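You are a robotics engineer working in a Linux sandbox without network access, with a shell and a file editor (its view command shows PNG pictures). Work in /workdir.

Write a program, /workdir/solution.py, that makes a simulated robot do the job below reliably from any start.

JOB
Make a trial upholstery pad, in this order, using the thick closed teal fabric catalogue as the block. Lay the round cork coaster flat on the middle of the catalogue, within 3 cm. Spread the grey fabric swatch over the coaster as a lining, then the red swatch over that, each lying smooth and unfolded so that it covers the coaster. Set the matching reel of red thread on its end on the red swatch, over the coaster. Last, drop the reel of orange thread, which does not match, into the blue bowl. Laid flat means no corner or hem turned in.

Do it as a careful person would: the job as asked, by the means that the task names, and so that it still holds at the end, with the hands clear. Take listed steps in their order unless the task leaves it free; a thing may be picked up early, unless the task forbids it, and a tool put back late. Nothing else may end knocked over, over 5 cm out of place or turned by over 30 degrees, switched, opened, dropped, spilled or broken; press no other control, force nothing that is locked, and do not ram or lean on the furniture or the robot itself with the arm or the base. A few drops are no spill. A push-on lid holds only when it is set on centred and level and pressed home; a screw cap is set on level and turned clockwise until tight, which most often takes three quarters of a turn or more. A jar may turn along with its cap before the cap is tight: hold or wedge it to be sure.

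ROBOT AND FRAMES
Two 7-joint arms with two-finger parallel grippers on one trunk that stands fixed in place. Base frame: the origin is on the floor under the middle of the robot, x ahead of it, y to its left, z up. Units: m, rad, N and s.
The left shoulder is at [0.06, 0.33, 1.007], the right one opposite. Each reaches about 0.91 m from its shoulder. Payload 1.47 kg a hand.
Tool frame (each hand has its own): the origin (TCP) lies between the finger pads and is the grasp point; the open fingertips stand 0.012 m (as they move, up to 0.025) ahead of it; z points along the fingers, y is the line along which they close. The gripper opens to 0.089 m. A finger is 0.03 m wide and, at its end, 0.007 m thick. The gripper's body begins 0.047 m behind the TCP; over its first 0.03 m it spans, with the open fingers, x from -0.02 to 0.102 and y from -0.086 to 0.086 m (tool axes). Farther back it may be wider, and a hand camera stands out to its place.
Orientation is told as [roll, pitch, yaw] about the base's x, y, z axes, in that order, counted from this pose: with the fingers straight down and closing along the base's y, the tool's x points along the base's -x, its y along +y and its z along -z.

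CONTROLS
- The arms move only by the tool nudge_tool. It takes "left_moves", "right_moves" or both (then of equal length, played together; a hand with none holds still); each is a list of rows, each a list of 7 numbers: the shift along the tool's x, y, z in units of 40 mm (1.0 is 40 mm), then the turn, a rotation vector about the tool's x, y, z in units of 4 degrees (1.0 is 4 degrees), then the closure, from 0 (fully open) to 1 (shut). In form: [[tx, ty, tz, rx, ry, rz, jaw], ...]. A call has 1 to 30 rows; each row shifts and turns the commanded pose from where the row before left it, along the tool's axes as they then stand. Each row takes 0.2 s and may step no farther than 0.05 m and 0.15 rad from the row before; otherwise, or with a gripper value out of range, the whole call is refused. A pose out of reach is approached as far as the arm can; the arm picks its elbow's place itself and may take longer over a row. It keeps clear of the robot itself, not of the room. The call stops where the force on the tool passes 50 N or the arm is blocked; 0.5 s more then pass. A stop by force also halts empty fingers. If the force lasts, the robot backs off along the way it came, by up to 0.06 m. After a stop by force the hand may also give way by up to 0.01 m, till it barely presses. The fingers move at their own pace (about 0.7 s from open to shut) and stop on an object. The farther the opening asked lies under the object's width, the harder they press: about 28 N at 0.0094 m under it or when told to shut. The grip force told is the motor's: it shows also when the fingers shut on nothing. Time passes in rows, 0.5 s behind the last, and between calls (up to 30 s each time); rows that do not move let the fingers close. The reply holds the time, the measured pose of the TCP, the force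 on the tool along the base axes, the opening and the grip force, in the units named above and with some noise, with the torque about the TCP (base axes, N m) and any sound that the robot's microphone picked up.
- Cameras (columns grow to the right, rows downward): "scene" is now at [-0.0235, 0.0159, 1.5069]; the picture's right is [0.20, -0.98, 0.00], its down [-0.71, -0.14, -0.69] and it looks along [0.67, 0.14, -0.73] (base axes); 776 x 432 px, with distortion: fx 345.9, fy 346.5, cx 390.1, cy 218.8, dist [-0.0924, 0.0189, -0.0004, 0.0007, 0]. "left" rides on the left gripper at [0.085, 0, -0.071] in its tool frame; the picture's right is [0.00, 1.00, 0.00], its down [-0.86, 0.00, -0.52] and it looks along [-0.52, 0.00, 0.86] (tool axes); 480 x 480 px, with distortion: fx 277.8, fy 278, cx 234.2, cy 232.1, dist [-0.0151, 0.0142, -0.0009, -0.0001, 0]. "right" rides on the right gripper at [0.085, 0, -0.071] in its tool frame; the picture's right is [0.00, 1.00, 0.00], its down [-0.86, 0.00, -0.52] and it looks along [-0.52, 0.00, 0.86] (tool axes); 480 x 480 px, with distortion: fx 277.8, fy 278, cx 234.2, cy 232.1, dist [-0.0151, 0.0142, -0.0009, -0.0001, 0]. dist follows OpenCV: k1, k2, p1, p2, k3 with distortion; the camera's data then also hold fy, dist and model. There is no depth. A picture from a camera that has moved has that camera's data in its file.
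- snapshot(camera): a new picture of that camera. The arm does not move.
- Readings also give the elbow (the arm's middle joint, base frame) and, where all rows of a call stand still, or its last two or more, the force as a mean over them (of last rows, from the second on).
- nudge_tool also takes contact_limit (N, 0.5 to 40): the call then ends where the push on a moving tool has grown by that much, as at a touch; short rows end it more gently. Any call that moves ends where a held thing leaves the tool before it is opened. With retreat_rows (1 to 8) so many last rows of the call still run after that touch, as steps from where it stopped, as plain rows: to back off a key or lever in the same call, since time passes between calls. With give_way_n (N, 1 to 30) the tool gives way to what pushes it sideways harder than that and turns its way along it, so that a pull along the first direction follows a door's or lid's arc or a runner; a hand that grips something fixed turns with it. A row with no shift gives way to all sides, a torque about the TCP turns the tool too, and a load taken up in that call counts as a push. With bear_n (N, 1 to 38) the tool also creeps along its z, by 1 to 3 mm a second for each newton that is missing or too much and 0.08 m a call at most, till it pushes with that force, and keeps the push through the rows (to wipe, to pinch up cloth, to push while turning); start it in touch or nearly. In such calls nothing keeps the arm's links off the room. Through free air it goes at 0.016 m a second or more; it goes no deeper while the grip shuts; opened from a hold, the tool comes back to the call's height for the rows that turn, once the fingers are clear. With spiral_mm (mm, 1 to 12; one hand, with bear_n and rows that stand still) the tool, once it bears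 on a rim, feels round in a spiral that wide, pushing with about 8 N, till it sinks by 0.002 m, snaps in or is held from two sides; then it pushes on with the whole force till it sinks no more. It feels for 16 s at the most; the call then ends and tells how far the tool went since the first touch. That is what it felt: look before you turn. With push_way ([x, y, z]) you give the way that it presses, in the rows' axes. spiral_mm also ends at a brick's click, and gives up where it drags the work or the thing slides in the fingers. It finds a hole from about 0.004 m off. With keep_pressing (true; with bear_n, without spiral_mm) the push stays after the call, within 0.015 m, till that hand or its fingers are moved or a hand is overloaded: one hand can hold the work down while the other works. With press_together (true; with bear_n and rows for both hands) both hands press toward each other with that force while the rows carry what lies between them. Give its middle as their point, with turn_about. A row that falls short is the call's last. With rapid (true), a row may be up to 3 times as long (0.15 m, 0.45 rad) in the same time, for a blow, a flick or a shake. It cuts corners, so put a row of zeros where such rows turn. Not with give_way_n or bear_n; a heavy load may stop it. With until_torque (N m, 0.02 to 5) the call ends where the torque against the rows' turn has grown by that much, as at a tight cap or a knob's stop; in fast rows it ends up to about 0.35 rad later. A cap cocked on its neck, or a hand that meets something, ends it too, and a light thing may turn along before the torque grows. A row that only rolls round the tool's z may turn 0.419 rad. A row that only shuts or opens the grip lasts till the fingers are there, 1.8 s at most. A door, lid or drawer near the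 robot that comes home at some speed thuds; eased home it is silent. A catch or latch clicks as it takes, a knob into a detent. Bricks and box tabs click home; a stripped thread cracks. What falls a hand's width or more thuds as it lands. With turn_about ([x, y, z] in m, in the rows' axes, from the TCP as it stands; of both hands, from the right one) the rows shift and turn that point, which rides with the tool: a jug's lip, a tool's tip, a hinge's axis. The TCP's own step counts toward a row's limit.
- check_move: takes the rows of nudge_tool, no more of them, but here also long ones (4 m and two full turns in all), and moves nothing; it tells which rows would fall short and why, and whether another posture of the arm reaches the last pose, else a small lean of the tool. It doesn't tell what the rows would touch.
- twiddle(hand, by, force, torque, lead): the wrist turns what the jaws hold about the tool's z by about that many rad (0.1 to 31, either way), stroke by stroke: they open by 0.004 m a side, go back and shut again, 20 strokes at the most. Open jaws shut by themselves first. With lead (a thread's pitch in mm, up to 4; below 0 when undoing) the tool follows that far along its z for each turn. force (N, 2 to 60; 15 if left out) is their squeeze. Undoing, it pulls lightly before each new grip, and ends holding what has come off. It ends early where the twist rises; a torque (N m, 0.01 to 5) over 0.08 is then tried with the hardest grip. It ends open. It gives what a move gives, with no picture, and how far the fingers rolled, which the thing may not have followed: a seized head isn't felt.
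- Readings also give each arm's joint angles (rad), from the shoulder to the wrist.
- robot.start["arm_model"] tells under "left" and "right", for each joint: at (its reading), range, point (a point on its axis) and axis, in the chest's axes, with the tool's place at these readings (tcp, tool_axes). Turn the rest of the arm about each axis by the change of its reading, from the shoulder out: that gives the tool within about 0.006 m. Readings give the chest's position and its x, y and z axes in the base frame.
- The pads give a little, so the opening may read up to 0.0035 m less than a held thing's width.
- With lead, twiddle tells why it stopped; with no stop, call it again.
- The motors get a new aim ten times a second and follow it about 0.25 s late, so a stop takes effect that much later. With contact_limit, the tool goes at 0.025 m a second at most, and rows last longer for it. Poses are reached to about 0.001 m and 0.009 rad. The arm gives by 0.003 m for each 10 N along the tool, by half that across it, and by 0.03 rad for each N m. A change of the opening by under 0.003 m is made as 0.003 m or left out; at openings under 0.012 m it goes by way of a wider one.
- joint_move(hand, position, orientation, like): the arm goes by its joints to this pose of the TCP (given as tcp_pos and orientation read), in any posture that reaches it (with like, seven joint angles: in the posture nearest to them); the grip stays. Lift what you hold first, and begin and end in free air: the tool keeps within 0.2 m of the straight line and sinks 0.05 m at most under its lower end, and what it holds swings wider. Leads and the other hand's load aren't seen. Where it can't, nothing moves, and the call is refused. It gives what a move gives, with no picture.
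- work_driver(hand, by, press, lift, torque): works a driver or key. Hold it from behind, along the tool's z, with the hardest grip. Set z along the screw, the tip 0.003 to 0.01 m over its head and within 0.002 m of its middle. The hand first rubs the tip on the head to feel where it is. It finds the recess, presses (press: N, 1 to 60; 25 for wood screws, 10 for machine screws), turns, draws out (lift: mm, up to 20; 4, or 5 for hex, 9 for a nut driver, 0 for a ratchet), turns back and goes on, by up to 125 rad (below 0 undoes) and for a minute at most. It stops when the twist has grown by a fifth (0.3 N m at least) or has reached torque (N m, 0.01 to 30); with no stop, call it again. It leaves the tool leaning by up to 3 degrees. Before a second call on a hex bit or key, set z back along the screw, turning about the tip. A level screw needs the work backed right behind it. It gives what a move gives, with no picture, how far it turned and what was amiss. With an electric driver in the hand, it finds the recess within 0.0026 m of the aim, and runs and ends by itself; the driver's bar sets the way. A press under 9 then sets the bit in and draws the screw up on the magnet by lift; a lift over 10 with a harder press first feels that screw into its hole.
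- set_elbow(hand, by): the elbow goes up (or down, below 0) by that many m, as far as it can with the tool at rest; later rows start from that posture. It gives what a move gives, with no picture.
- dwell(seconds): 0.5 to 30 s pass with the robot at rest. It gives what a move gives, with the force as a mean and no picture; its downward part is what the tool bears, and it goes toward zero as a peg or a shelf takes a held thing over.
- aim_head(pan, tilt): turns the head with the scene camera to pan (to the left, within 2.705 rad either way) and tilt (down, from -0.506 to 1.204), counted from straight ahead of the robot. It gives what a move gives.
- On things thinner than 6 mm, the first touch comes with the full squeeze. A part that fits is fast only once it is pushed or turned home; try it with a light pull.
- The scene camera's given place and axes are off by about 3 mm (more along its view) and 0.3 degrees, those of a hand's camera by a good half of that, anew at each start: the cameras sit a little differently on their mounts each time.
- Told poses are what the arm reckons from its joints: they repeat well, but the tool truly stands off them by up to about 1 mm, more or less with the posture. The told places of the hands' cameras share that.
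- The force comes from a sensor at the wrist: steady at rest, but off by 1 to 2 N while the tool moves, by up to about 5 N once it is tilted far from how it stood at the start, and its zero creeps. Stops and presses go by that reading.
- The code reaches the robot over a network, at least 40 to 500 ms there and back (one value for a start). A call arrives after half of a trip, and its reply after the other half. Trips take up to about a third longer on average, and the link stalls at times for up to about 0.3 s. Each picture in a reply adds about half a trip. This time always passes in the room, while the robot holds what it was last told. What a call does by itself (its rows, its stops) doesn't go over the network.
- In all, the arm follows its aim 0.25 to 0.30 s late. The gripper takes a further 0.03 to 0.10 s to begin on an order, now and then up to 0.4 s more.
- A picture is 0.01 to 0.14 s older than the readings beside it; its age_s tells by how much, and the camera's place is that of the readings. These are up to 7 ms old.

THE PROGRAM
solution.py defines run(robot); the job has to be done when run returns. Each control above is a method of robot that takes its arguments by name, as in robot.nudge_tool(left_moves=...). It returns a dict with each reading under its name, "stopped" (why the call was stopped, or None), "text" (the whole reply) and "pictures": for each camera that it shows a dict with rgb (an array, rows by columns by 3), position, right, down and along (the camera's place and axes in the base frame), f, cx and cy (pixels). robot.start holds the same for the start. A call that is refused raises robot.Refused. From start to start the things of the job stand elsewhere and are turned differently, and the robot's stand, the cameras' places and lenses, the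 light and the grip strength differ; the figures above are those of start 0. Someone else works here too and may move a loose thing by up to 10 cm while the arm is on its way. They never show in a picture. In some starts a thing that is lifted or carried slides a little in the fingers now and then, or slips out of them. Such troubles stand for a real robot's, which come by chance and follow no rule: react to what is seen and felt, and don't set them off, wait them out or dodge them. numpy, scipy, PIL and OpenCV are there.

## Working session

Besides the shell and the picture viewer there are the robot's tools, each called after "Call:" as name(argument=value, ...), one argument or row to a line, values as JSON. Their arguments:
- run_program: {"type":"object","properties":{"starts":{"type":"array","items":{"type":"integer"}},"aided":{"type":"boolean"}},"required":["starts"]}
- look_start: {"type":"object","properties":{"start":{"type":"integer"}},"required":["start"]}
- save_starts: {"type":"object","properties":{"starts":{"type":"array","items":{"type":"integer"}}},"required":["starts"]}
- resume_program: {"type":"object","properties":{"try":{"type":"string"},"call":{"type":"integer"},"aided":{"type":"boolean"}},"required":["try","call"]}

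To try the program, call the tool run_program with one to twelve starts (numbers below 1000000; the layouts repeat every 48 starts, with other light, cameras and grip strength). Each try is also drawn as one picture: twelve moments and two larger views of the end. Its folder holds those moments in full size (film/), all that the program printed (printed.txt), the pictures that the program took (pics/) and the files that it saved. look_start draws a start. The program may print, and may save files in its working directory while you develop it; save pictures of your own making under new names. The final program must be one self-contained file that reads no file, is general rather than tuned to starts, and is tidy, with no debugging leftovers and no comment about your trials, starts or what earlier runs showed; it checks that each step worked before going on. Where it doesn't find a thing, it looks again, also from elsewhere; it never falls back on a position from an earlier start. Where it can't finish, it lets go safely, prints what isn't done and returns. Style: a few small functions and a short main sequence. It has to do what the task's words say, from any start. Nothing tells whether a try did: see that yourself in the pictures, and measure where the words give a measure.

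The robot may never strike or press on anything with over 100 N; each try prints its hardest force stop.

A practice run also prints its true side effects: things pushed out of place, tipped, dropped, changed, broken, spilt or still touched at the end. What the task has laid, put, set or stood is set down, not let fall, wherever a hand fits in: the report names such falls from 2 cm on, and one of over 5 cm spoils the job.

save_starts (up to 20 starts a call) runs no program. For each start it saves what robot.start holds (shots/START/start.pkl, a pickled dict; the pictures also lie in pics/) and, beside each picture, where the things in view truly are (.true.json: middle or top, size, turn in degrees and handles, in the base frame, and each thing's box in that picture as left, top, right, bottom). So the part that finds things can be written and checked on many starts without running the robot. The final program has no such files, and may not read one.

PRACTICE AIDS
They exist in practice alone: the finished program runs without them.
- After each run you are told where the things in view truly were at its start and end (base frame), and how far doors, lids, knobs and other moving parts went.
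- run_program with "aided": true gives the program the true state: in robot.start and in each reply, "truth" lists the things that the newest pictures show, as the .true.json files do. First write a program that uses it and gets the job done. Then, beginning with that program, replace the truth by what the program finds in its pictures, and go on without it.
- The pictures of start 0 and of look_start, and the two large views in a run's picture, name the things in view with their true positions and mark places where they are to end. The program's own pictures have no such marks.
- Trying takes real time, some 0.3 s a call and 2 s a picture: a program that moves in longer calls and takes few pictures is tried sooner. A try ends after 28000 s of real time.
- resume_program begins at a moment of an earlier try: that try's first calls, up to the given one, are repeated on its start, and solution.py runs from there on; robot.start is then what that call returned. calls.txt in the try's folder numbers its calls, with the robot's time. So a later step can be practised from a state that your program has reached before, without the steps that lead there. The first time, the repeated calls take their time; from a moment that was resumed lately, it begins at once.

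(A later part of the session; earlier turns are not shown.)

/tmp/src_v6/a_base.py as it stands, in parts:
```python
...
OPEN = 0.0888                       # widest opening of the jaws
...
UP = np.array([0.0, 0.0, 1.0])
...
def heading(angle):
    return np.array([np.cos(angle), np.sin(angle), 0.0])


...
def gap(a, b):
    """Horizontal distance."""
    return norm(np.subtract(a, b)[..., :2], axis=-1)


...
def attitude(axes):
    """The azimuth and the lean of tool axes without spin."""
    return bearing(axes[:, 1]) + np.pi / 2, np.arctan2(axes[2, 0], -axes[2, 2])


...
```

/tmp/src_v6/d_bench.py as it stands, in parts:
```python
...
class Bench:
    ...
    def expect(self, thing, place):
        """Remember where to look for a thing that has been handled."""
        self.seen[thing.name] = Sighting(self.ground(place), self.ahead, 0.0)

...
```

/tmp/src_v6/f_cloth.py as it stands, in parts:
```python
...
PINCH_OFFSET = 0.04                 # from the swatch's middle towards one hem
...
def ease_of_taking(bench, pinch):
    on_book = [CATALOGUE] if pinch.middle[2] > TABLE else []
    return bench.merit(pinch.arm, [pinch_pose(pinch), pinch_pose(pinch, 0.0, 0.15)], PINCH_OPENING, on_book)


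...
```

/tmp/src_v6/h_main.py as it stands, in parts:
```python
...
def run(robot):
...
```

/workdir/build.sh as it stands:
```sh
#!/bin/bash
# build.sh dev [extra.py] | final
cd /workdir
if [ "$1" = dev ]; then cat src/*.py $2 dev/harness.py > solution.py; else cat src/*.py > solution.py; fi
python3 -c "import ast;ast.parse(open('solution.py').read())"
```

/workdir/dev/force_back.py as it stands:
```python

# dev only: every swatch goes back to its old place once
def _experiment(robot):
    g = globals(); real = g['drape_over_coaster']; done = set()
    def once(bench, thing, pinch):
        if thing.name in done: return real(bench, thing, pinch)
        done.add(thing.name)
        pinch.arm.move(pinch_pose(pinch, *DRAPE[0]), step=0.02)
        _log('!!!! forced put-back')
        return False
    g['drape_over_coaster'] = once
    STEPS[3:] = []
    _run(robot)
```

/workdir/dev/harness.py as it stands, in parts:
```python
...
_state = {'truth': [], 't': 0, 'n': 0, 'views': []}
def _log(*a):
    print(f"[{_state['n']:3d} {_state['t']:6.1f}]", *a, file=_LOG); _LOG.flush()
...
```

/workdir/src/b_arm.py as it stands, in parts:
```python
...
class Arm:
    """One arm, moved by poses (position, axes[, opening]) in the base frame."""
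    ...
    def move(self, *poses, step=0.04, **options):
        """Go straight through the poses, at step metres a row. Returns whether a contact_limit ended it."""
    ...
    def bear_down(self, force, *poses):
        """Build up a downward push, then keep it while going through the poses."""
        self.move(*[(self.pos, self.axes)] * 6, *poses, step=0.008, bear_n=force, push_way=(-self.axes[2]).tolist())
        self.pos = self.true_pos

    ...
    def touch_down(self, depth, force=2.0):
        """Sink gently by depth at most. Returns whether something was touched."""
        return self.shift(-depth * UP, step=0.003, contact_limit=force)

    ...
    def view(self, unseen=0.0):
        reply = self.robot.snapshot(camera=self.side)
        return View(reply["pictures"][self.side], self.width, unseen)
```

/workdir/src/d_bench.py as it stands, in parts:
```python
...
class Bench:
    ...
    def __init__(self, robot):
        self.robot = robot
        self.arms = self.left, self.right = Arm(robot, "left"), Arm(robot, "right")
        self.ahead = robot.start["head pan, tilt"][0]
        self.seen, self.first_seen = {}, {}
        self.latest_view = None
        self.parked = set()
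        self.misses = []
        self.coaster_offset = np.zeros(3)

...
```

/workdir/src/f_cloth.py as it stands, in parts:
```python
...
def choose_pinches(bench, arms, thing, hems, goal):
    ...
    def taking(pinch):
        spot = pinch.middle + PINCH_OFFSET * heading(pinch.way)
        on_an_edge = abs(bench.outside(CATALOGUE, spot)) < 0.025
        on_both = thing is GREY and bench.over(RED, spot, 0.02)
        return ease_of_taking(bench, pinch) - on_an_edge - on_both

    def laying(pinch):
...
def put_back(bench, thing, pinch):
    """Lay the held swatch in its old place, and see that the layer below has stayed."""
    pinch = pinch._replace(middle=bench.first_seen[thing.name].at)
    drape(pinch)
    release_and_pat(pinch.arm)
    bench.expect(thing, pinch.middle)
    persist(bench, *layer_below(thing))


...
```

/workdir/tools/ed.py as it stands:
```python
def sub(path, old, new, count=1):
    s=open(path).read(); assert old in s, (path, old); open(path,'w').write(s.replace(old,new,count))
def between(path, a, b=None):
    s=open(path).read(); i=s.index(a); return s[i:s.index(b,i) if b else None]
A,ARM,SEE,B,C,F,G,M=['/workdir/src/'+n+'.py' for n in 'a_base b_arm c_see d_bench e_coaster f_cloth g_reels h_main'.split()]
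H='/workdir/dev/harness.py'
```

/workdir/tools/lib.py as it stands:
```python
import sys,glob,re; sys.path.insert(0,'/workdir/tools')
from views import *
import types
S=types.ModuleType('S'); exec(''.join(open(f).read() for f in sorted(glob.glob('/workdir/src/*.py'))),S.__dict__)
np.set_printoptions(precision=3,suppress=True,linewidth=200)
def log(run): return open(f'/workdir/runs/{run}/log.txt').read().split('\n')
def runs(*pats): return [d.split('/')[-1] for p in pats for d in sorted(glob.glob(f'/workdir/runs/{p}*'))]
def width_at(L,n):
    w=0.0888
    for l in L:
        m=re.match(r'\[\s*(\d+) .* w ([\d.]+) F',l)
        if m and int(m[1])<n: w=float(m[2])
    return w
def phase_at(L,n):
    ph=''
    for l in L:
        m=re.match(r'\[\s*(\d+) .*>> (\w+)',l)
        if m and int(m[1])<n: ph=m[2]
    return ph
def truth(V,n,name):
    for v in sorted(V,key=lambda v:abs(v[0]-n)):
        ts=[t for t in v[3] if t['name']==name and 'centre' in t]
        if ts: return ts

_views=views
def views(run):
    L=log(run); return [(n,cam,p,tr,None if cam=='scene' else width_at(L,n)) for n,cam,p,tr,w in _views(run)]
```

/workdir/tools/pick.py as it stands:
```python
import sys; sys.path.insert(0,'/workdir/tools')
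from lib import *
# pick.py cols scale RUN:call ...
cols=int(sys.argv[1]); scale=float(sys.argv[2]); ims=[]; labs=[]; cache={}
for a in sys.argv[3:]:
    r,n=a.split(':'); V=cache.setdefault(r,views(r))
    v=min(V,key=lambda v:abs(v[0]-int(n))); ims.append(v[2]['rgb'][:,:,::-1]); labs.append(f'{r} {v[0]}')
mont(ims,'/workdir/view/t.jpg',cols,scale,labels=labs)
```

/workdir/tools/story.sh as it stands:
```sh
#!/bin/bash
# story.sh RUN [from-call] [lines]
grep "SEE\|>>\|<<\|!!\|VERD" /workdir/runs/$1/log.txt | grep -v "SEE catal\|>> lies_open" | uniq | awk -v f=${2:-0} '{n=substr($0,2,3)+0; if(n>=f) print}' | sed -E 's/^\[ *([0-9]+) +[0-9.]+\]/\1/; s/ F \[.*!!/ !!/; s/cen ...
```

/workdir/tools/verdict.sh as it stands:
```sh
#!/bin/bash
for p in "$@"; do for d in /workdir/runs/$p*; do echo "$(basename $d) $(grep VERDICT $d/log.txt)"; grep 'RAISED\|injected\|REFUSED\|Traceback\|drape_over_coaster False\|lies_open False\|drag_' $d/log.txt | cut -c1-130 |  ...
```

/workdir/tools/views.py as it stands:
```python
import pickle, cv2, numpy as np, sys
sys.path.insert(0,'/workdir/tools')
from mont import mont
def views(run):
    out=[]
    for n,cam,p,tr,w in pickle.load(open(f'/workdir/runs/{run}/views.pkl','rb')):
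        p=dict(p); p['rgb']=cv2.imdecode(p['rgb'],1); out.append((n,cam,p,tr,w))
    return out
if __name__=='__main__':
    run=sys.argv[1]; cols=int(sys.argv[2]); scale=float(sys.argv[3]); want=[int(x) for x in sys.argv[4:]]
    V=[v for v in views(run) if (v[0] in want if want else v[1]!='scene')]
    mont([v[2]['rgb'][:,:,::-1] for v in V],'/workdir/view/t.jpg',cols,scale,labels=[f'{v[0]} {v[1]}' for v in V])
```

Call:
run_program(
  starts=[146,136,140,101,103,107],
  aided=true,
)

```text
start 146: the program ran to its end; ended at 338 s after 182 calls; force stops 0; side effects: none; picture: runs/051_start146/film.png
truly, at the start (base frame, m): coaster middle [0.544, 0.41, 0.753], turned -28.0 degrees; fabric catalogue middle [0.658, 0.021, 0.764], turned -91.0 degrees; fabric swatch middle [0.846, 0.139, 0.751], its own corners [[0.779, 0.203, 0.751], [0.783, 0.074, 0.751], [0.912, 0.076, 0.751], [0.908, 0.205, 0.751]], 100% lying open; coaster top [0.544, 0.41, 0.756], turned -28.0 degrees; fabric swatch middle [0.846, -0.021, 0.751], its own corners [[0.784, 0.048, 0.752], [0.778, -0.082, 0.751], [0.907, -0.089, 0.751], [0.913, 0.041, 0.751]], 100% lying open; thread spool middle [0.576, -0.253, 0.771], turned -138.0 degrees; thread spool middle [0.655, -0.287, 0.771], turned -177.0 degrees; slop bowl middle [0.619, -0.493, 0.793], turned -159.0 degrees
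truly, at the end (base frame, m): fabric catalogue middle [0.658, 0.021, 0.764], turned -91.0 degrees; fabric swatch middle [0.664, 0.016, 0.783], its own corners [[0.591, 0.069, 0.779], [0.614, -0.058, 0.78], [0.74, -0.034, 0.779], [0.709, 0.091, 0.779]], 100% lying open; coaster top [0.663, 0.019, 0.784], turned 7.0 degrees; fabric swatch middle [0.667, 0.019, 0.786], its own corners [[0.599, 0.081, 0.783], [0.608, -0.047, 0.78], [0.731, -0.044, 0.78], [0.726, 0.085, 0.779]], 100% lying open; thread spool middle [0.576, -0.253, 0.771], turned -138.0 degrees; thread spool middle [0.655, -0.287, 0.771], turned -177.0 degrees; slop bowl middle [0.619, -0.493, 0.793], turned -159.0 degrees
truly, parts that move: fabric catalogue cover turns from 0 (shut) to 178 (open) degrees: -0 at the start, -0 to -0 on the way, -0 at the end; sewing drawer slides from 0 (shut) to 320 (open) mm: 0 at the start, 0 to 0 on the way, 0 at the end; sticky lint roll turns from 0 (shut) to 360 (open) degrees: -0 at the start, -0 to -0 on the way, -0 at the end; dial turns from 0 (shut) to 355 (open) degrees: 0 at the start, 0 to 0 on the way, 0 at the end

start 136: the program ran to its end; ended at 368 s after 174 calls; force stops 0; side effects: none; picture: runs/051_start136/film.png
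truly, at the start (base frame, m): coaster middle [0.584, 0.34, 0.753], turned 86.0 degrees; fabric catalogue middle [0.565, 0.04, 0.764], turned 94.0 degrees; fabric swatch middle [0.846, 0.139, 0.751], its own corners [[0.779, 0.203, 0.751], [0.783, 0.074, 0.751], [0.912, 0.076, 0.751], [0.908, 0.205, 0.751]], 100% lying open; coaster top [0.584, 0.34, 0.756], turned 86.0 degrees; fabric swatch middle [0.846, -0.021, 0.751], its own corners [[0.784, 0.047, 0.752], [0.778, -0.082, 0.751], [0.907, -0.089, 0.751], [0.913, 0.04, 0.751]], 100% lying open; thread spool middle [0.556, -0.334, 0.771], turned 6.0 degrees; thread spool middle [0.507, -0.202, 0.771], turned -49.0 degrees; slop bowl middle [0.6, -0.526, 0.793], turned -93.0 degrees; fabric catalogue cover middle [0.561, 0.04, 0.776], turned to -0.0 degrees (shut 0.0, open 178.0)
truly, at the end (base frame, m): fabric catalogue middle [0.565, 0.04, 0.764], turned 94.0 degrees; fabric swatch middle [0.565, 0.038, 0.783], its own corners [[0.484, 0.079, 0.779], [0.525, -0.043, 0.779], [0.647, -0.002, 0.779], [0.6, 0.119, 0.779]], 100% lying open; coaster top [0.565, 0.04, 0.784], turned 104.0 degrees; fabric swatch middle [0.57, 0.043, 0.786], its own corners [[0.493, 0.092, 0.779], [0.522, -0.033, 0.781], [0.644, -0.008, 0.781], [0.618, 0.119, 0.779]], 100% lying open; thread spool middle [0.556, -0.334, 0.771], turned 6.0 degrees; thread spool middle [0.507, -0.202, 0.771], turned -49.0 degrees; slop bowl middle [0.6, -0.526, 0.793], turned -93.0 degrees
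truly, parts that move: fabric catalogue cover turns from 0 (shut) to 178 (open) degrees: -0 at the start, -0 to -0 on the way, -0 at the end; sewing drawer slides from 0 (shut) to 320 (open) mm: 0 at the start, 0 to 0 on the way, 0 at the end; sticky lint roll turns from 0 (shut) to 360 (open) degrees: -0 at the start, -0 to -0 on the way, -0 at the end; dial turns from 0 (shut) to 355 (open) degrees: 0 at the start, 0 to 0 on the way, 0 at the end

start 140: the program ran to its end; ended at 336 s after 180 calls; force stops 0; side effects: none; picture: runs/051_start140/film.png
truly, at the start (base frame, m): coaster middle [0.707, 0.373, 0.753], turned -4.0 degrees; fabric catalogue middle [0.611, 0.087, 0.764], turned 149.0 degrees; fabric swatch middle [0.846, 0.139, 0.751], its own corners [[0.779, 0.203, 0.751], [0.783, 0.074, 0.751], [0.912, 0.076, 0.751], [0.908, 0.205, 0.751]], 100% lying open; coaster top [0.707, 0.373, 0.756], turned -4.0 degrees; fabric swatch middle [0.846, -0.021, 0.751], its own corners [[0.784, 0.048, 0.752], [0.778, -0.082, 0.751], [0.907, -0.089, 0.751], [0.913, 0.041, 0.751]], 100% lying open; thread spool middle [0.645, -0.167, 0.771], turned -37.0 degrees; thread spool middle [0.749, -0.25, 0.771], turned -86.0 degrees; slop bowl middle [0.559, -0.508, 0.793], turned -122.0 degrees; fabric catalogue cover middle [0.609, 0.084, 0.776], turned to -0.0 degrees (shut 0.0, open 178.0)
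truly, at the end (base frame, m): fabric catalogue middle [0.611, 0.087, 0.764], turned 149.0 degrees; fabric swatch middle [0.615, 0.08, 0.783], its own corners [[0.584, 0.165, 0.779], [0.53, 0.047, 0.779], [0.649, -0.004, 0.779], [0.695, 0.116, 0.779]], 100% lying open; coaster top [0.616, 0.081, 0.784], turned 16.0 degrees; fabric swatch middle [0.62, 0.076, 0.789], its own corners [[0.535, 0.045, 0.781], [0.654, 0.0, 0.78], [0.702, 0.098, 0.779], [0.592, 0.159, 0.781]], 94% lying open; thread spool middle [0.645, -0.167, 0.771], turned -37.0 degrees; thread spool middle [0.749, -0.25, 0.771], turned -86.0 degrees; slop bowl middle [0.559, -0.508, 0.793], turned -122.0 degrees
truly, parts that move: fabric catalogue cover turns from 0 (shut) to 178 (open) degrees: -0 at the start, -0 to -0 on the way, -0 at the end; sewing drawer slides from 0 (shut) to 320 (open) mm: 0 at the start, 0 to 0 on the way, 0 at the end; sticky lint roll turns from 0 (shut) to 360 (open) degrees: -0 at the start, -0 to -0 on the way, -0 at the end; dial turns from 0 (shut) to 355 (open) degrees: 0 at the start, 0 to 0 on the way, 0 at the end

start 101: the program ran to its end; ended at 376 s after 171 calls; force stops 0; side effects: none; picture: runs/051_start101/film.png
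truly, at the start (base frame, m): coaster middle [0.643, 0.293, 0.753], turned -49.0 degrees; fabric catalogue middle [0.581, -0.08, 0.764], turned -64.0 degrees; fabric swatch middle [0.846, 0.039, 0.751], its own corners [[0.779, 0.103, 0.751], [0.783, -0.026, 0.751], [0.912, -0.024, 0.751], [0.908, 0.105, 0.751]], 100% lying open; coaster top [0.643, 0.293, 0.756], turned -49.0 degrees; fabric swatch middle [0.846, -0.121, 0.751], its own corners [[0.784, -0.053, 0.752], [0.778, -0.182, 0.751], [0.907, -0.189, 0.751], [0.913, -0.06, 0.751]], 100% lying open; thread spool middle [0.746, -0.205, 0.771], turned -121.0 degrees; thread spool middle [0.64, -0.358, 0.771], turned 117.0 degrees; slop bowl middle [0.558, -0.515, 0.793], turned 97.0 degrees; fabric catalogue cover middle [0.584, -0.078, 0.776], turned to -0.0 degrees (shut 0.0, open 178.0)
truly, at the end (base frame, m): fabric catalogue middle [0.581, -0.08, 0.764], turned -64.0 degrees; fabric swatch middle [0.585, -0.084, 0.783], its own corners [[0.61, 0.003, 0.779], [0.498, -0.062, 0.779], [0.564, -0.172, 0.779], [0.672, -0.102, 0.779]], 100% lying open; coaster top [0.582, -0.082, 0.784], turned -28.0 degrees; fabric swatch middle [0.588, -0.087, 0.786], its own corners [[0.497, -0.075, 0.779], [0.578, -0.175, 0.78], [0.675, -0.102, 0.78], [0.599, 0.002, 0.78]], 100% lying open; thread spool middle [0.746, -0.205, 0.771], turned -121.0 degrees; thread spool middle [0.64, -0.358, 0.771], turned 117.0 degrees; slop bowl middle [0.558, -0.515, 0.793], turned 97.0 degrees
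truly, parts that move: fabric catalogue cover turns from 0 (shut) to 178 (open) degrees: -0 at the start, -0 to -0 on the way, -0 at the end; sewing drawer slides from 0 (shut) to 320 (open) mm: 0 at the start, 0 to 0 on the way, 0 at the end; sticky lint roll turns from 0 (shut) to 360 (open) degrees: -0 at the start, -0 to -0 on the way, -0 at the end; dial turns from 0 (shut) to 355 (open) degrees: 0 at the start, 0 to 0 on the way, 0 at the end

start 103: the program ran to its end; ended at 358 s after 194 calls; force stops 0; side effects: none; picture: runs/051_start103/film.png
truly, at the start (base frame, m): coaster middle [0.663, 0.301, 0.753], turned 46.0 degrees; fabric catalogue middle [0.572, -0.091, 0.764], turned -91.0 degrees; fabric swatch middle [0.846, 0.089, 0.751], its own corners [[0.779, 0.153, 0.751], [0.783, 0.024, 0.751], [0.912, 0.026, 0.751], [0.908, 0.155, 0.751]], 100% lying open; coaster top [0.663, 0.301, 0.756], turned 46.0 degrees; fabric swatch middle [0.846, -0.071, 0.751], its own corners [[0.784, -0.002, 0.752], [0.778, -0.132, 0.751], [0.907, -0.139, 0.751], [0.913, -0.009, 0.751]], 100% lying open; thread spool middle [0.586, -0.368, 0.771], turned -175.0 degrees; thread spool middle [0.697, -0.107, 0.771], turned -76.0 degrees; slop bowl middle [0.594, -0.496, 0.793], turned -147.0 degrees; fabric catalogue cover middle [0.575, -0.091, 0.776], turned to -0.0 degrees (shut 0.0, open 178.0)
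truly, at the end (base frame, m): coaster middle [0.572, -0.091, 0.781], turned 65.0 degrees; fabric catalogue middle [0.572, -0.091, 0.764], turned -91.0 degrees; fabric swatch middle [0.567, -0.093, 0.783], its own corners [[0.499, -0.033, 0.779], [0.508, -0.162, 0.779], [0.637, -0.152, 0.779], [0.622, -0.023, 0.779]], 100% lying open; coaster top [0.572, -0.091, 0.784], turned 65.0 degrees; fabric swatch middle [0.577, -0.093, 0.786], its own corners [[0.507, -0.034, 0.781], [0.521, -0.163, 0.781], [0.643, -0.154, 0.78], [0.634, -0.025, 0.779]], 100% lying open; thread spool middle [0.586, -0.368, 0.771], turned -175.0 degrees; thread spool middle [0.697, -0.107, 0.771], turned -76.0 degrees; slop bowl middle [0.594, -0.496, 0.793], turned -147.0 degrees
truly, parts that move: fabric catalogue cover turns from 0 (shut) to 178 (open) degrees: -0 at the start, -0 to -0 on the way, -0 at the end; sewing drawer slides from 0 (shut) to 320 (open) mm: 0 at the start, 0 to 0 on the way, 0 at the end; sticky lint roll turns from 0 (shut) to 360 (open) degrees: -0 at the start, -0 to -0 on the way, -0 at the end; dial turns from 0 (shut) to 355 (open) degrees: 0 at the start, 0 to 0 on the way, 0 at the end

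start 107: the program ran to its end; ended at 391 s after 173 calls; force stops 0; side effects: none; picture: runs/051_start107/film.png
truly, at the start (base frame, m): coaster middle [0.66, 0.389, 0.753], turned 87.0 degrees; fabric catalogue middle [0.575, -0.053, 0.764], turned -176.0 degrees; fabric swatch middle [0.846, 0.039, 0.751], its own corners [[0.779, 0.103, 0.751], [0.783, -0.026, 0.751], [0.912, -0.024, 0.751], [0.908, 0.105, 0.751]], 100% lying open; coaster top [0.66, 0.389, 0.756], turned 87.0 degrees; fabric swatch middle [0.846, -0.121, 0.751], its own corners [[0.784, -0.053, 0.752], [0.778, -0.182, 0.751], [0.907, -0.189, 0.751], [0.913, -0.06, 0.751]], 100% lying open; thread spool middle [0.619, -0.298, 0.771], turned -30.0 degrees; thread spool middle [0.72, -0.382, 0.771], turned -88.0 degrees; slop bowl middle [0.58, -0.426, 0.793], turned 27.0 degrees; fabric catalogue cover middle [0.575, -0.056, 0.776], turned to -0.0 degrees (shut 0.0, open 178.0)
truly, at the end (base frame, m): fabric catalogue middle [0.575, -0.053, 0.764], turned -176.0 degrees; fabric swatch middle [0.575, -0.055, 0.783], its own corners [[0.497, -0.01, 0.779], [0.532, -0.134, 0.779], [0.656, -0.097, 0.779], [0.613, 0.025, 0.779]], 100% lying open; coaster top [0.578, -0.055, 0.784], turned 111.0 degrees; fabric swatch middle [0.581, -0.045, 0.786], its own corners [[0.507, 0.009, 0.781], [0.53, -0.118, 0.781], [0.652, -0.1, 0.781], [0.634, 0.027, 0.779]], 100% lying open; thread spool middle [0.619, -0.298, 0.771], turned -30.0 degrees; thread spool middle [0.72, -0.382, 0.771], turned -88.0 degrees; slop bowl middle [0.58, -0.426, 0.793], turned 27.0 degrees
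truly, parts that move: fabric catalogue cover turns from 0 (shut) to 178 (open) degrees: -0 at the start, -0 to -0 on the way, -0 at the end; sewing drawer slides from 0 (shut) to 320 (open) mm: 0 at the start, 0 to 0 on the way, 0 at the end; sticky lint roll turns from 0 (shut) to 360 (open) degrees: -0 at the start, -0 to -0 on the way, -0 at the end; dial turns from 0 (shut) to 355 (open) degrees: 0 at the start, 0 to 0 on the way, 0 at the end
```

```bash
cd /workdir && tools/verdict.sh 051 | cut -c1-180; grep -h "out of reach" runs/051*/log.txt | cut -c1-250; for r in 146 136 140 101 103 107; do echo "== $r"; tools/story.sh 051_start$r 1 400 | grep 'SEE.*swatch\|forced' | awk '{ if ($2=="SEE") printf "%s:%s %s %s %s | ", $1,$3,$5,$(NF-1),$NF; else printf "\n  BACK " }' | cut -c1-330; echo; done; grep -n "SEE red\|lies_open" runs/051_start140/log.txt | tail -3 | cut -c1-140
```

```text
051_start101 [171  375.4] VERDICT BAD coaster 2 | margin 9 open 1.0 top 0.789 | margin 7 open 1.0 top 0.791 | reel 205 tilt 0 | bowl 177 | setbacks 0 slips 0 drapes 5 pinches 4
051_start103 [194  357.5] VERDICT BAD coaster 0 | margin 8 open 1.0 top 0.79 | margin 8 open 1.0 top 0.793 | reel 126 tilt 0 | bowl 128 | setbacks 0 slips 0 drapes 6 pinches 4
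051_start107 [173  390.7] VERDICT BAD coaster 4 | margin 10 open 1.0 top 0.788 | margin 5 open 1.0 top 0.793 | reel 246 tilt 0 | bowl 134 | setbacks 0 slips 0 drapes 6 pinches 4
051_start136 [174  367.5] VERDICT BAD coaster 0 | margin 11 open 1.0 top 0.79 | margin 8 open 1.0 top 0.792 | reel 249 tilt 0 | bowl 197 | setbacks 0 slips 0 drapes 6 pinches 4
051_start140 [180  335.7] VERDICT BAD coaster 8 | margin 11 open 1.0 top 0.79 | margin 6 open 0.94 top 0.8 | reel 250 tilt 0 | bowl 320 | setbacks 0 slips 0 drapes 5 pinches 4
051_start146 [182  337.8] VERDICT BAD coaster 5 | margin 12 open 1.0 top 0.79 | margin 9 open 1.0 top 0.792 | reel 286 tilt 0 | bowl 209 | setbacks 0 slips 0 drapes 6 pinches 4
== 146
5:grey 0.86 o1.0 t0.752 | 5:red 0.74 o1.0 t0.752 | 52:grey 0.96 o1.0 t0.752 | 62:grey 0.56 o1.0 t0.752 | 
  BACK 81:grey 0.94 o1.0 t0.755 | 87:grey 0.53 o1.0 t0.755 | 94:grey 0.79 o0.91 t0.803 | 98:grey 0.79 o0.91 t0.803 | 108:grey 0.91 o1.0 t0.79 | 116:red 0.68 o1.0 t0.752 | 128:red 0.49 o1.0 t0.752 | 
  BACK 143:grey 0.83 o1.0 t0.79 | 147:red 0.66 o1.0 t0.757 | 153:red 0.50 o1.0 t0.757 | 160:red 0.64 o0.89 t0.805 | 164:red 0.64 o1.0 t0.79 | 178:red 0.80 o1.0 t0.792 | 

== 136
5:grey 0.92 o1.0 t0.752 | 5:red 0.74 o1.0 t0.752 | 52:grey 0.96 o1.0 t0.752 | 56:grey 0.57 o1.0 t0.752 | 
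  BACK 75:grey 0.93 o1.0 t0.757 | 81:grey 0.55 o1.0 t0.756 | 88:grey 0.83 o0.87 t0.812 | 92:grey 0.83 o0.87 t0.812 | 104:grey 0.85 o1.0 t0.79 | 112:red 0.75 o1.0 t0.752 | 120:red 0.51 o1.0 t0.752 | 
  BACK 135:grey 0.74 o1.0 t0.79 | 139:red 0.72 o1.0 t0.757 | 145:red 0.51 o1.0 t0.756 | 152:red 0.61 o0.9 t0.806 | 156:red 0.62 o1.0 t0.79 | 170:red 0.80 o1.0 t0.792 | 

== 140
4:grey 0.89 o1.0 t0.752 | 4:red 0.66 o1.0 t0.752 | 55:grey 0.96 o1.0 t0.752 | 61:grey 0.55 o1.0 t0.752 | 
  BACK 80:grey 0.94 o1.0 t0.758 | 86:grey 0.54 o1.0 t0.758 | 93:grey 0.76 o0.89 t0.803 | 97:grey 0.75 o0.9 t0.803 | 107:grey 0.84 o1.0 t0.791 | 115:red 0.79 o1.0 t0.752 | 115:red 0.79 o1.0 t0.752 | 123:red 0.52 o1.0 t0.752 | 
  BACK 141:grey 0.84 o1.0 t0.791 | 149:red 0.74 o1.0 t0.761 | 155:red 0.51 o1.0 t0.761 | 162:red 0.62 o0.88 t0.806 | 176:red 0.70 o0.94 t0.8 | 

== 101
5:grey 0.86 o1.0 t0.752 | 5:red 0.70 o1.0 t0.752 | 53:grey 0.96 o1.0 t0.752 | 59:grey 0.56 o1.0 t0.752 | 
  BACK 78:grey 0.92 o1.0 t0.756 | 86:grey 0.54 o1.0 t0.755 | 93:grey 0.76 o0.9 t0.803 | 107:grey 0.72 o1.0 t0.791 | 111:red 0.77 o1.0 t0.752 | 119:red 0.51 o1.0 t0.752 | 
  BACK 134:grey 0.72 o1.0 t0.791 | 138:red 0.77 o1.0 t0.755 | 146:red 0.51 o1.0 t0.755 | 153:red 0.60 o0.92 t0.806 | 157:red 0.59 o1.0 t0.79 | 167:red 0.76 o1.0 t0.789 | 

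== 103
4:grey 0.89 o1.0 t0.752 | 4:red 0.75 o1.0 t0.752 | 74:grey 0.93 o1.0 t0.752 | 80:grey 0.56 o1.0 t0.752 | 
  BACK 99:grey 0.90 o1.0 t0.757 | 109:grey 0.55 o1.0 t0.757 | 116:grey 0.73 o0.89 t0.805 | 120:grey 0.73 o0.89 t0.805 | 134:grey 0.73 o1.0 t0.791 | 138:red 0.75 o1.0 t0.752 | 144:red 0.51 o1.0 t0.752 | 
  BACK 159:grey 0.73 o1.0 t0.791 | 163:red 0.72 o1.0 t0.757 | 167:red 0.51 o1.0 t0.756 | 174:red 0.63 o1.0 t0.79 | 178:red 0.63 o1.0 t0.79 | 190:red 0.72 o1.0 t0.793 | 

== 107
5:grey 0.89 o1.0 t0.752 | 5:red 0.72 o1.0 t0.752 | 53:grey 0.96 o1.0 t0.752 | 59:grey 0.56 o1.0 t0.752 | 
  BACK 78:grey 0.90 o1.0 t0.758 | 84:grey 0.54 o1.0 t0.758 | 91:grey 0.84 o0.91 t0.803 | 95:grey 0.82 o0.91 t0.802 | 109:grey 0.70 o1.0 t0.789 | 113:red 0.67 o1.0 t0.752 | 113:red 0.68 o1.0 t0.752 | 121:red 0.50 o1.0 t0.752 | 
  BACK 136:grey 0.70 o1.0 t0.789 | 140:red 0.65 o1.0 t0.757 | 146:red 0.50 o1.0 t0.757 | 153:red 0.63 o0.9 t0.806 | 157:red 0.62 o1.0 t0.788 | 169:red 0.68 o1.0 t0.793 | 

258:[176  329.8] SEE red swatch 0.70 ok [0.621 0.077 0.778] -24 err [1. 1.] centre=[0.62, 0.076, 0.789] lies_open=0.94 top_z=0.8
259:[176  329.8] >> lies_open 
260:[176  329.8] << lies_open True
```

```bash
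cd /workdir && python3 tools/pick.py 3 0.9 051_start140:149 051_start140:155 051_start140:162 051_start140:176 051_start103:190 051_start146:178; sed -n '/^\[15[0-9]\|^\[16[0-9]\|^\[17[0-6]/p' runs/051_start140/log.txt | grep nudge | cut -c1-75,120-200
```

```text
[150  279.2]   nudge r [ 0.844 -0.05   0.824] w 0.0272 F [ 0.2 -0.5 -0.2] q5 {'T': array([ 0.1 , -0.01,  0.06])} 
[151  283.4]   nudge r [ 0.843 -0.049  0.781] w 0.0272 F [ 0.3 -0.2  0.8] q2 {'contact_limit': 2.0, 'T': array([0.07, 0.03, 0.04])} 
[152  285.2]   nudge r [ 0.843 -0.049  0.78 ] w 0.0275 F [-1.7 -0.5  7.6] q2 {'bear_n': 8.0, 'T': array([-0.14,  0.01, -0.02])} 
[153  286.0]   nudge r [ 0.842 -0.049  0.78 ] w 0.0272 F [1.3 0.6 6.4] q [ 'T': array([ 0.09, -0.09, -0.01])} 
[154  287.9]   nudge r [ 0.843 -0.049  0.78 ] w 0.0272 F [-0.5 -0.2  8.6] q2 {'bear_n': 8.0, 'T': array([ 0.08, -0.02,  0.01])} 
[156  295.6]   nudge r [ 0.841 -0.05   0.78 ] w 0.0024 F [ 0.8 -0.4  8. ] q3 {'bear_n': 8.0, 'T': array([0.07, 0.  , 0.04])} 
[157  298.0]   nudge r [ 0.821 -0.015  0.921] w 0.0024 F [0.4 0.  0.2] q [ 
[158  301.7]   nudge r [0.557 0.112 0.962] w 0.0024 F [0.4 0.2 0.1] q [ 0.4
[160  302.9]   nudge r [0.558 0.112 0.962] w 0.0024 F [0.1 0.  0.1] q [ 0.4
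[161  307.8]   nudge r [0.646 0.06  0.819] w 0.0024 F [0.5 0.  0.2] q [ 0.3
[163  310.3]   nudge r [0.645 0.06  0.818] w 0.0394 F [0.3 0.  0.1] q [ 0.3
[164  311.5]   nudge r [0.645 0.061 0.849] w 0.0394 F [ 0.1  0.2 -0.1] q [ 
[165  312.7]   nudge r [0.645 0.061 0.849] w 0.0 F [ 0.1 -0.2  0. ] q [ 0.3
[166  313.7]   nudge r [0.645 0.06  0.827] w 0.0 F [ 0.2 -0.3  0.3] q [ 0.3
[167  315.8]   nudge r [0.645 0.06  0.815] w 0.0 F [0.6 0.  2.1] q [ 0.2  0ct_limit': 4.0, 'T': array([-0.01, -0.01,  0.01])} 
[168  317.2]   nudge r [0.645 0.06  0.915] w 0.0887 F [ 0.  -0.1  0.2] q [ 
[169  319.9]   nudge r [ 0.376 -0.12   1.08 ] w 0.0887 F [ 0.  -0.1  0.4] q9  
[173  328.3]   nudge l [0.508 0.133 0.998] w 0.0887 F [1.8 0.1 0.1] q [ 0.4
[175  329.8]   nudge l [0.522 0.122 0.955] w 0.0887 F [2.  0.6 0. ] q [ 0.4
```

View /workdir/view/t.jpg

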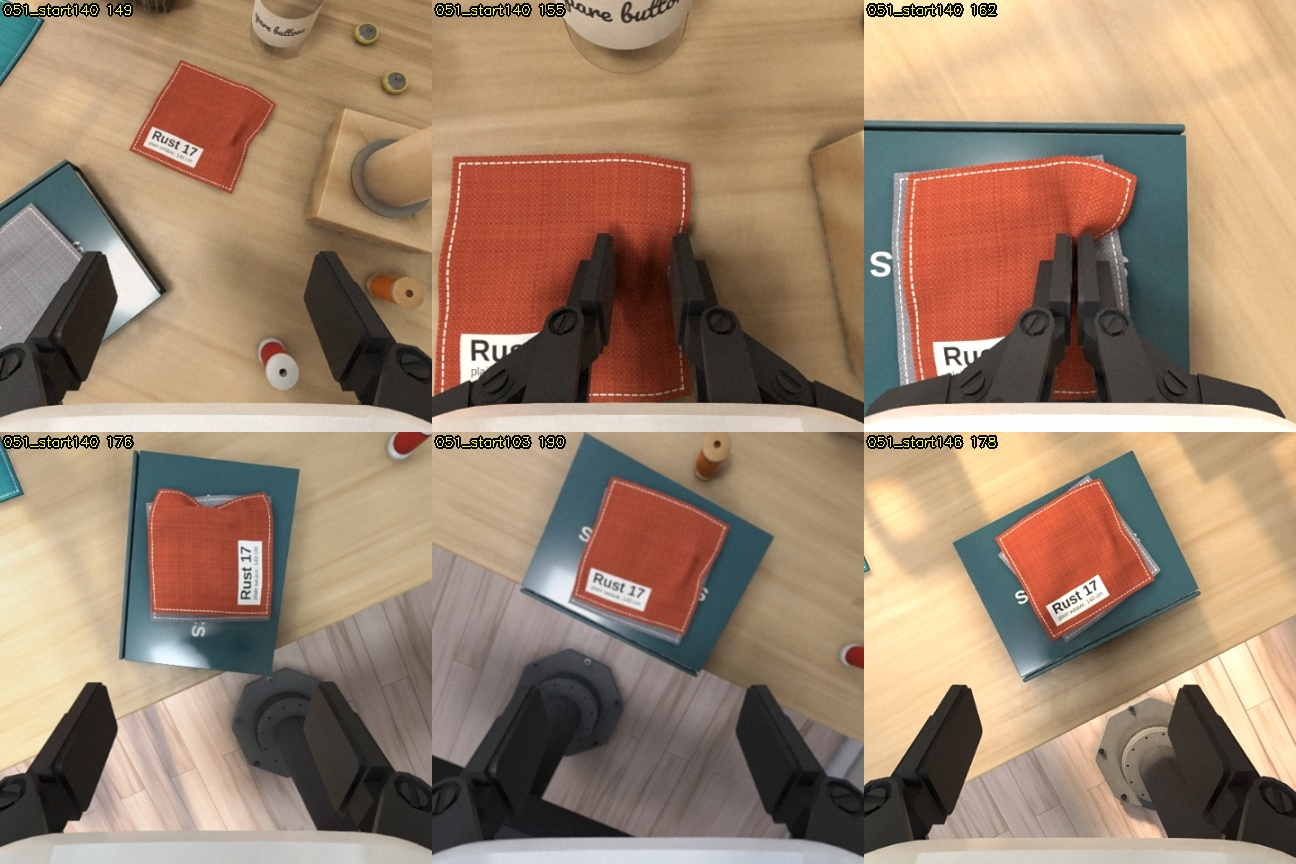

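```bash
cd /workdir && ls dev tools; grep -il "smooth\|stroke\|iron\|spread_out\|unpinch" dev/* 2>/dev/null; for f in dev/*.py; do echo "$f: $(grep -m2 '^#\|"""' $f | tr '\n' ' ' | cut -c1-150)"; done; sed -n 1,100p dev/harness.py
```

```text
dev:
collect.py
e1.py
e2.py
e3.py
e4.py
e5.py
e6.py
e7.py
e8.py
force_back.py
harness.py
inject.py
lib.py
x1.py
x2.py
x3.py
x4.py
x5.py
x6.py
x7.py
x8.py
x9.py

tools:
bias.py
cam.py
data.py
drapes.py
ed.py
endt.py
evalsee.py
hem.py
inj.sh
lib.py
liftstat.py
mont.py
openck.py
pick.py
plancheck.py
stats.py
stats2.py
stats3.py
story.sh
tint.py
top.py
truth.py
verdict.sh
views.py
dev/collect.py: 
dev/e1.py: 
dev/e2.py: 
dev/e3.py: 
dev/e4.py: 
dev/e5.py:     """TCP so that the lower pad carries the point rim at e from its tip""" 
dev/e6.py: 
dev/e7.py: 
dev/e8.py: 
dev/force_back.py: # dev only: every swatch goes back to its old place once 
dev/harness.py: # ======== development harness (not part of the final program) 
dev/inject.py: # dev only: let things slip at chosen moments, to practise the recoveries 
dev/lib.py:     """camera side (tool x) toward azimuth az, fingers leaning that way by lean"""     """tool pose whose camera looks at target from dist, looking to
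dev/x1.py: 
dev/x2.py:     """drop the grey swatch from the hanging state in several ways, and look at it""" 
dev/x3.py:     """drop the reels while they are being carried, and look at them""" 
dev/x4.py:     """drag the coaster by pressing on its top""" 
dev/x5.py:     """go on with the reels from a moment at which the pad is made""" 
dev/x6.py:     """go on from a moment at which the red swatch has dropped on the lining""" 
dev/x7.py: 
dev/x8.py:     """go on from the grey swatch's step""" 
dev/x9.py: 


# ======== development harness (not part of the final program)
import json as _json, pickle as _pickle, time as _time, traceback as _tb
np.set_printoptions(precision=3, suppress=True, linewidth=200)
_run = run
_LOG = open('log.txt', 'w')
_state = {'truth': [], 't': 0, 'n': 0, 'views': []}
def _log(*a):
    print(f"[{_state['n']:3d} {_state['t']:6.1f}]", *a, file=_LOG); _LOG.flush()
_NAMES = {'catalogue': 'fabric catalogue', 'coaster': 'coaster', 'grey swatch': 'fabric swatch', 'red swatch': 'fabric swatch', 'bowl': 'slop bowl',
          'red reel': 'thread spool', 'orange reel': 'thread spool', "reel's hole": 'thread spool'}
class _Spy:
    def __init__(s, robot): s._r = robot; s.start = robot.start; s.Refused = robot.Refused
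    def __getattr__(s, name):
        def call(**kw):
            _state['n'] += 1
            try: r = getattr(s._r, name)(**kw)
            except s.Refused as e:
                _log('REFUSED', name, str(e)[:300]); raise
            _state['t'] = r.get('t', _state['t'])
            if name == 'snapshot':
                _state['truth'] = r.get('truth', [])
                p = dict(r['pictures'][kw['camera']]); p['rgb'] = cv2.imencode('.png', p['rgb'])[1]
                _state['views'].append((_state['n'], kw['camera'], p, _state['truth'], r.get(kw['camera'] + '_width')))
            extra = [l for l in r['text'].split('\n') if not l.startswith(('t:', 'left_', 'right_', 'chest', 'head pan', 'taken', 'left joints', 'right joints')) and 'changed by as much' not in l]
            side = kw.get('hand') or ('left' if 'left_moves' in kw else 'right' if 'right_moves' in kw else None)
            if side:
                opt = {k: v for k, v in kw.items() if k in ('contact_limit', 'bear_n')}
                if opt or _state.get('phase') == 'reach_for_hem': opt['T'] = np.array(r[side + '_ft_torque'])
                _log(' ', name[:5], side[0], np.array(r[side + '_tcp_pos']), 'w', r[side + '_width'], 'F', np.round(r[side + '_contact_force'], 1), 'q', np.round(r[side + '_joint angles'], 1), 'el', round(r[side + '_elbow'][2], 2), opt or '', ('!! ' + ' | '.join(extra)[:260]) if extra else '')
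            return r
        return call
_find = View.find
def _spy_find(self, thing, near, reach, facing=0.0):
    f = _find(self, thing._replace(least_score=0), near, reach, facing)
    ts = [t for t in _state['truth'] if t['name'] == _NAMES.get(thing.name) and 'centre' in t]
    note = ''
    if ts:
        t = min(ts, key=lambda t: gap(t['centre'], f.at))
        note = f"err {np.round((f.at - t['centre'])[:2] * 1000)} " + ' '.join(f'{k}={t[k]}' for k in ('centre', 'tilt', 'lies_open', 'top_z') if k in t)
    _log('SEE', thing.name, f'{f.score:.2f}', 'ok' if f.score >= thing.least_score else 'NO', f.at, f'{np.degrees(f.turn):.0f}', note)
    return f if f.score >= thing.least_score else None
View.find = _spy_find
def _trace(name):
    fn = globals()[name]
    def wrapped(*a, **k):
        _log('>>', name, a[2].name if name == 'persist' else ''); _state['phase'] = name
        outer = _state.get('step')
        if name == 'persist': _state['step'] = a[2].name
        try: out = fn(*a, **k)
        except (Setback, Trouble) as e:
            _log('<< RAISED', name, repr(e)); raise
        if name == 'persist': _state['step'] = outer
        if name == 'grasp': _log('<< grip lean', round(np.degrees(attitude(out.axes)[1])), 'twist', round(np.degrees(a[0].twist(out.point, out.axes))), 'w', a[0].width, 'top', out.top)
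        if isinstance(out, (bool, np.bool_)): _log('<<', name, out)
        return out
    globals()[name] = wrapped
for _n in ('reach_for_hem push_coaster drag_coaster scoop_coaster set_coaster_down pinch_up drape drape_over_coaster release_and_pat lies_open peel_off put_back take_reel take_toppled_reel take_upturned_reel upper_end grasp carry_reel persist' + ' ' + globals().get('_EXTRA', '')).split():
    if _n in globals(): _trace(_n)
def _verdict_full(robot):
    robot.aim_head(pan=robot.start['head pan, tilt'][0], tilt=0.85); robot.snapshot(camera='scene')
    T = _state['truth']; P = lambda t: np.array(t.get('centre', t.get('top')))
    last = lambda name: [t for v in _state['views'] for t in v[3] if t['name'] == name][-1]
    book, co, bowl = P(last('fabric catalogue')), P(last('coaster')), P(last('slop bowl'))
    out = f'coaster {gap(book, co) * 1000:.0f}'; ok = gap(book, co) < 0.025
    sw = sorted((t for t in T if t['name'] == 'fabric swatch' and gap(P(t), co) < 0.07), key=lambda t: P(t)[2]); ok &= len(sw) == 2
    for t in sw:
        c = np.array(t['own_corners'])[:, :2]; e = np.roll(c, -1, 0) - c; d = co[:2] - c
        m = (abs(e[:, 0] * d[:, 1] - e[:, 1] * d[:, 0]) / norm(e, axis=1)).min() - 0.05
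        out += f" | margin {m * 1000:.0f} open {t['lies_open']} top {t['top_z']}"; ok &= m > 0 and t['lies_open'] > 0.97
    sp = [t for t in T if t['name'] == 'thread spool'] + [t for v in _state['views'][-2:-1] for t in v[3] if t['name'] == 'thread spool']
    r = min(sp, key=lambda t: gap(P(t), co)); o = min(sp, key=lambda t: gap(P(t), bowl))
    out += f" | reel {gap(P(r), co) * 1000:.0f} tilt {r['tilt']} | bowl {gap(P(o), bowl) * 1000:.0f}"; ok &= gap(P(r), co) < 0.025 and r['tilt'] < 5 and gap(P(o), bowl) < 0.05
    text = open('log.txt').read()
    _log('VERDICT', 'GOOD' if ok else 'BAD', out, '| setbacks', text.count('RAISED'), 'slips', text.count('): the held thing left the tool; the commanded pose is now the measured one\')'), 'drapes', text.count('>> drape '), 'pinches', text.count('>> pinch_up'))
def run(robot):
    try: globals().get('_experiment', _run)(_Spy(robot))
    except Exception:
        _log(_tb.format_exc()); print(_tb.format_exc()[-600:])
    try: globals().get("_verdict", _verdict_full)(_Spy(robot))
    except Exception: _log(_tb.format_exc())
    _pickle.dump(_state['views'], open('views.pkl', 'wb'))
```

```bash
cd /workdir && cat dev/x8.py; cat > dev/s1.py <<'E'

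def _verdict(robot): pass
def _look(arm, tag):
    pos, axes = arm.pos, arm.axes
    arm.move((pos + 0.03 * UP, axes)); arm.move((pos + 0.1 * UP - 0.02 * axes[:, 2], axes, OPEN))
    arm.view()
    for t in _state['truth']:
        if t['name'] == 'fabric swatch': _log('LOOK', tag, t['centre'], t['lies_open'], t['top_z'])
    arm.move((pos + 0.03 * UP, axes, 0.0))
    return pos
def _experiment(robot):
    arm = Arm(robot, 'right'); arm.opening = 0.0
    way = heading(attitude(arm.axes)[0] - np.pi / 2)
    place = _look(arm, 'start')
    for force, wide in (4.0, 0.02), (8.0, 0.02), (8.0, 0.03):
        arm.move((place + 0.009 * UP, arm.axes, 0.0))
        arm.touch_down(0.03, force=3.0)
        arm.bear_down(force)
        p = arm.pos
        arm.move(*[(p + w / 2 * way, arm.axes, w) for w in np.linspace(0.013, wide, 4)], step=0.003)
        _look(arm, f'{force} {wide}')
E
./build.sh dev dev/s1.py
```

```text
def _experiment(robot):
    """go on from the grey swatch's step"""
    bench = Bench(robot)
    bench.scan(bench.survey([CATALOGUE, RED, RED_REEL, ORANGE_REEL, BOWL]))
    T = _state['truth']
    book = [t for t in T if t['name'] == 'fabric catalogue'][0]['centre']
    bench.expect(COASTER, np.array(book)); bench.coaster_offset = np.array(_OFFSET + [0])
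    bench.expect(GREY, np.array(_GREY))
    bench.first_seen[GREY.name] = Sighting(bench.seen[RED.name].at + [0, 0.16, 0], 0, 1)
    for _, step, thing in STEPS[1:_LAST]: persist(bench, step, thing)
    for arm in bench.arms: bench.park(arm)
```

Call:
resume_program(
  try="051_start140",
  call=167,
  aided=true,
)

```text
start 140: the program ran to its end; ended at 351 s after 28 calls; force stops 0; side effects: none; picture: runs/052_start140/film.png
truly, at the start (base frame, m): coaster middle [0.707, 0.373, 0.753], turned -4.0 degrees; fabric catalogue middle [0.611, 0.087, 0.764], turned 149.0 degrees; fabric swatch middle [0.846, 0.139, 0.751], its own corners [[0.779, 0.203, 0.751], [0.783, 0.074, 0.751], [0.912, 0.076, 0.751], [0.908, 0.205, 0.751]], 100% lying open; coaster top [0.707, 0.373, 0.756], turned -4.0 degrees; fabric swatch middle [0.846, -0.021, 0.751], its own corners [[0.784, 0.048, 0.752], [0.778, -0.082, 0.751], [0.907, -0.089, 0.751], [0.913, 0.041, 0.751]], 100% lying open; thread spool middle [0.645, -0.167, 0.771], turned -37.0 degrees; thread spool middle [0.749, -0.25, 0.771], turned -86.0 degrees; slop bowl middle [0.559, -0.508, 0.793], turned -122.0 degrees; fabric catalogue cover middle [0.609, 0.084, 0.776], turned to -0.0 degrees (shut 0.0, open 178.0)
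truly, at the end (base frame, m): coaster middle [0.616, 0.081, 0.781], turned 16.0 degrees; fabric catalogue middle [0.611, 0.087, 0.764], turned 149.0 degrees; fabric swatch middle [0.634, 0.069, 0.783], its own corners [[0.612, 0.157, 0.779], [0.547, 0.046, 0.779], [0.659, -0.018, 0.779], [0.719, 0.097, 0.779]], 100% lying open; coaster top [0.616, 0.081, 0.784], turned 16.0 degrees; fabric swatch middle [0.641, 0.065, 0.786], its own corners [[0.552, 0.045, 0.781], [0.663, -0.018, 0.779], [0.728, 0.078, 0.779], [0.622, 0.151, 0.784]], 97% lying open; thread spool middle [0.645, -0.167, 0.771], turned -37.0 degrees; slop bowl middle [0.559, -0.508, 0.793], turned -122.0 degrees; fabric catalogue cover middle [0.609, 0.084, 0.776], turned to -0.0 degrees (shut 0.0, open 178.0); sewing drawer middle [0.72, 0.097, 0.637], slid to 0.0 (shut 0.0, open 0.32); fabric swatch middle [0.846, 0.299, 0.751], its own corners [[0.786, 0.37, 0.751], [0.776, 0.241, 0.751], [0.905, 0.229, 0.751], [0.915, 0.358, 0.752]], 100% lying open; spare sofa leg middle [0.85, -0.21, 0.879], turned -86.0 degrees; spare corner block middle [0.85, -0.21, 0.769], turned -86.0 degrees; lid middle [0.99, -0.05, 0.839], turned -90.0 degrees; button jar middle [0.99, -0.05, 0.796], turned -90.0 degrees; scrubbing brush middle [0.99, 0.153, 0.792], turned -94.0 degrees; upholstery button middle [0.98, -0.2, 0.758], turned -90.0 degrees
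truly, parts that move: fabric catalogue cover turns from 0 (shut) to 178 (open) degrees: -0 at the start, -0 to -0 on the way, -0 at the end; sewing drawer slides from 0 (shut) to 320 (open) mm: 0 at the start, 0 to 0 on the way, 0 at the end; sticky lint roll turns from 0 (shut) to 360 (open) degrees: -0 at the start, -0 to -0 on the way, -0 at the end; dial turns from 0 (shut) to 355 (open) degrees: 0 at the start, 0 to 0 on the way, 0 at the end
```

```bash
cd /workdir && grep LOOK runs/052_start140/log.txt | grep -v 0.751; python3 - <<'E'
import sys; sys.path.insert(0,'/workdir/tools')
from lib import *
import subprocess
ns=[v[0] for v in views('052_start140')]
subprocess.run(['python3','tools/pick.py','4','0.7']+[f'052_start140:{n}' for n in ns])
E
```

```text
[  3  318.2] LOOK start [0.615, 0.08, 0.783] 1.0 0.79
[  3  318.2] LOOK start [0.619, 0.077, 0.789] 0.95 0.8
[ 11  328.2] LOOK 4.0 0.02 [0.62, 0.079, 0.783] 1.0 0.79
[ 11  328.2] LOOK 4.0 0.02 [0.625, 0.075, 0.787] 0.97 0.796
[ 19  339.3] LOOK 8.0 0.02 [0.629, 0.073, 0.783] 1.0 0.789
[ 19  339.3] LOOK 8.0 0.02 [0.634, 0.069, 0.787] 0.98 0.793
[ 27  349.8] LOOK 8.0 0.03 [0.634, 0.069, 0.783] 1.0 0.789
[ 27  349.8] LOOK 8.0 0.03 [0.641, 0.065, 0.786] 0.97 0.792
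```

View /workdir/view/t.jpg

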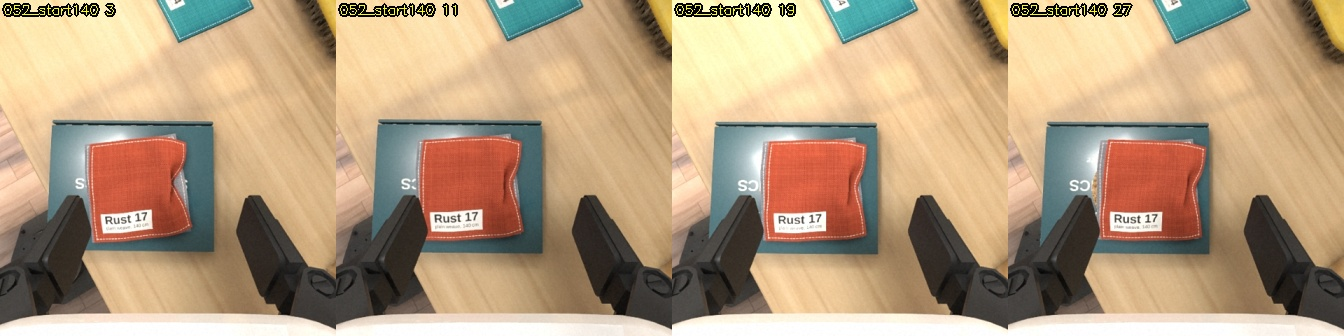

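```bash
cd /workdir && cp -r src /tmp/src_v7 && cat > /tmp/e.py <<'E'
import sys; sys.path.insert(0,'/workdir/tools')
from ed import *
sub(B,"        self.misses = []\n","        self.misses, self.creases = [], []\n")
sub(F,'''        return ease_of_taking(bench, pinch) - on_an_edge - on_both
''','''        creased = sum(gap(spot, crease) < 0.03 for crease in bench.creases)
        return ease_of_taking(bench, pinch) - on_an_edge - on_both - 0.12 * creased
''')
sub(F,'''    bench.expect(thing, pinch.middle)
    persist''','''    bench.expect(thing, pinch.middle)
    bench.creases.append(pinch.middle + PINCH_OFFSET * heading(pinch.way))
    persist''')
E
python3 /tmp/e.py && ./build.sh dev dev/force_back.py
```

```text
(no output)
```

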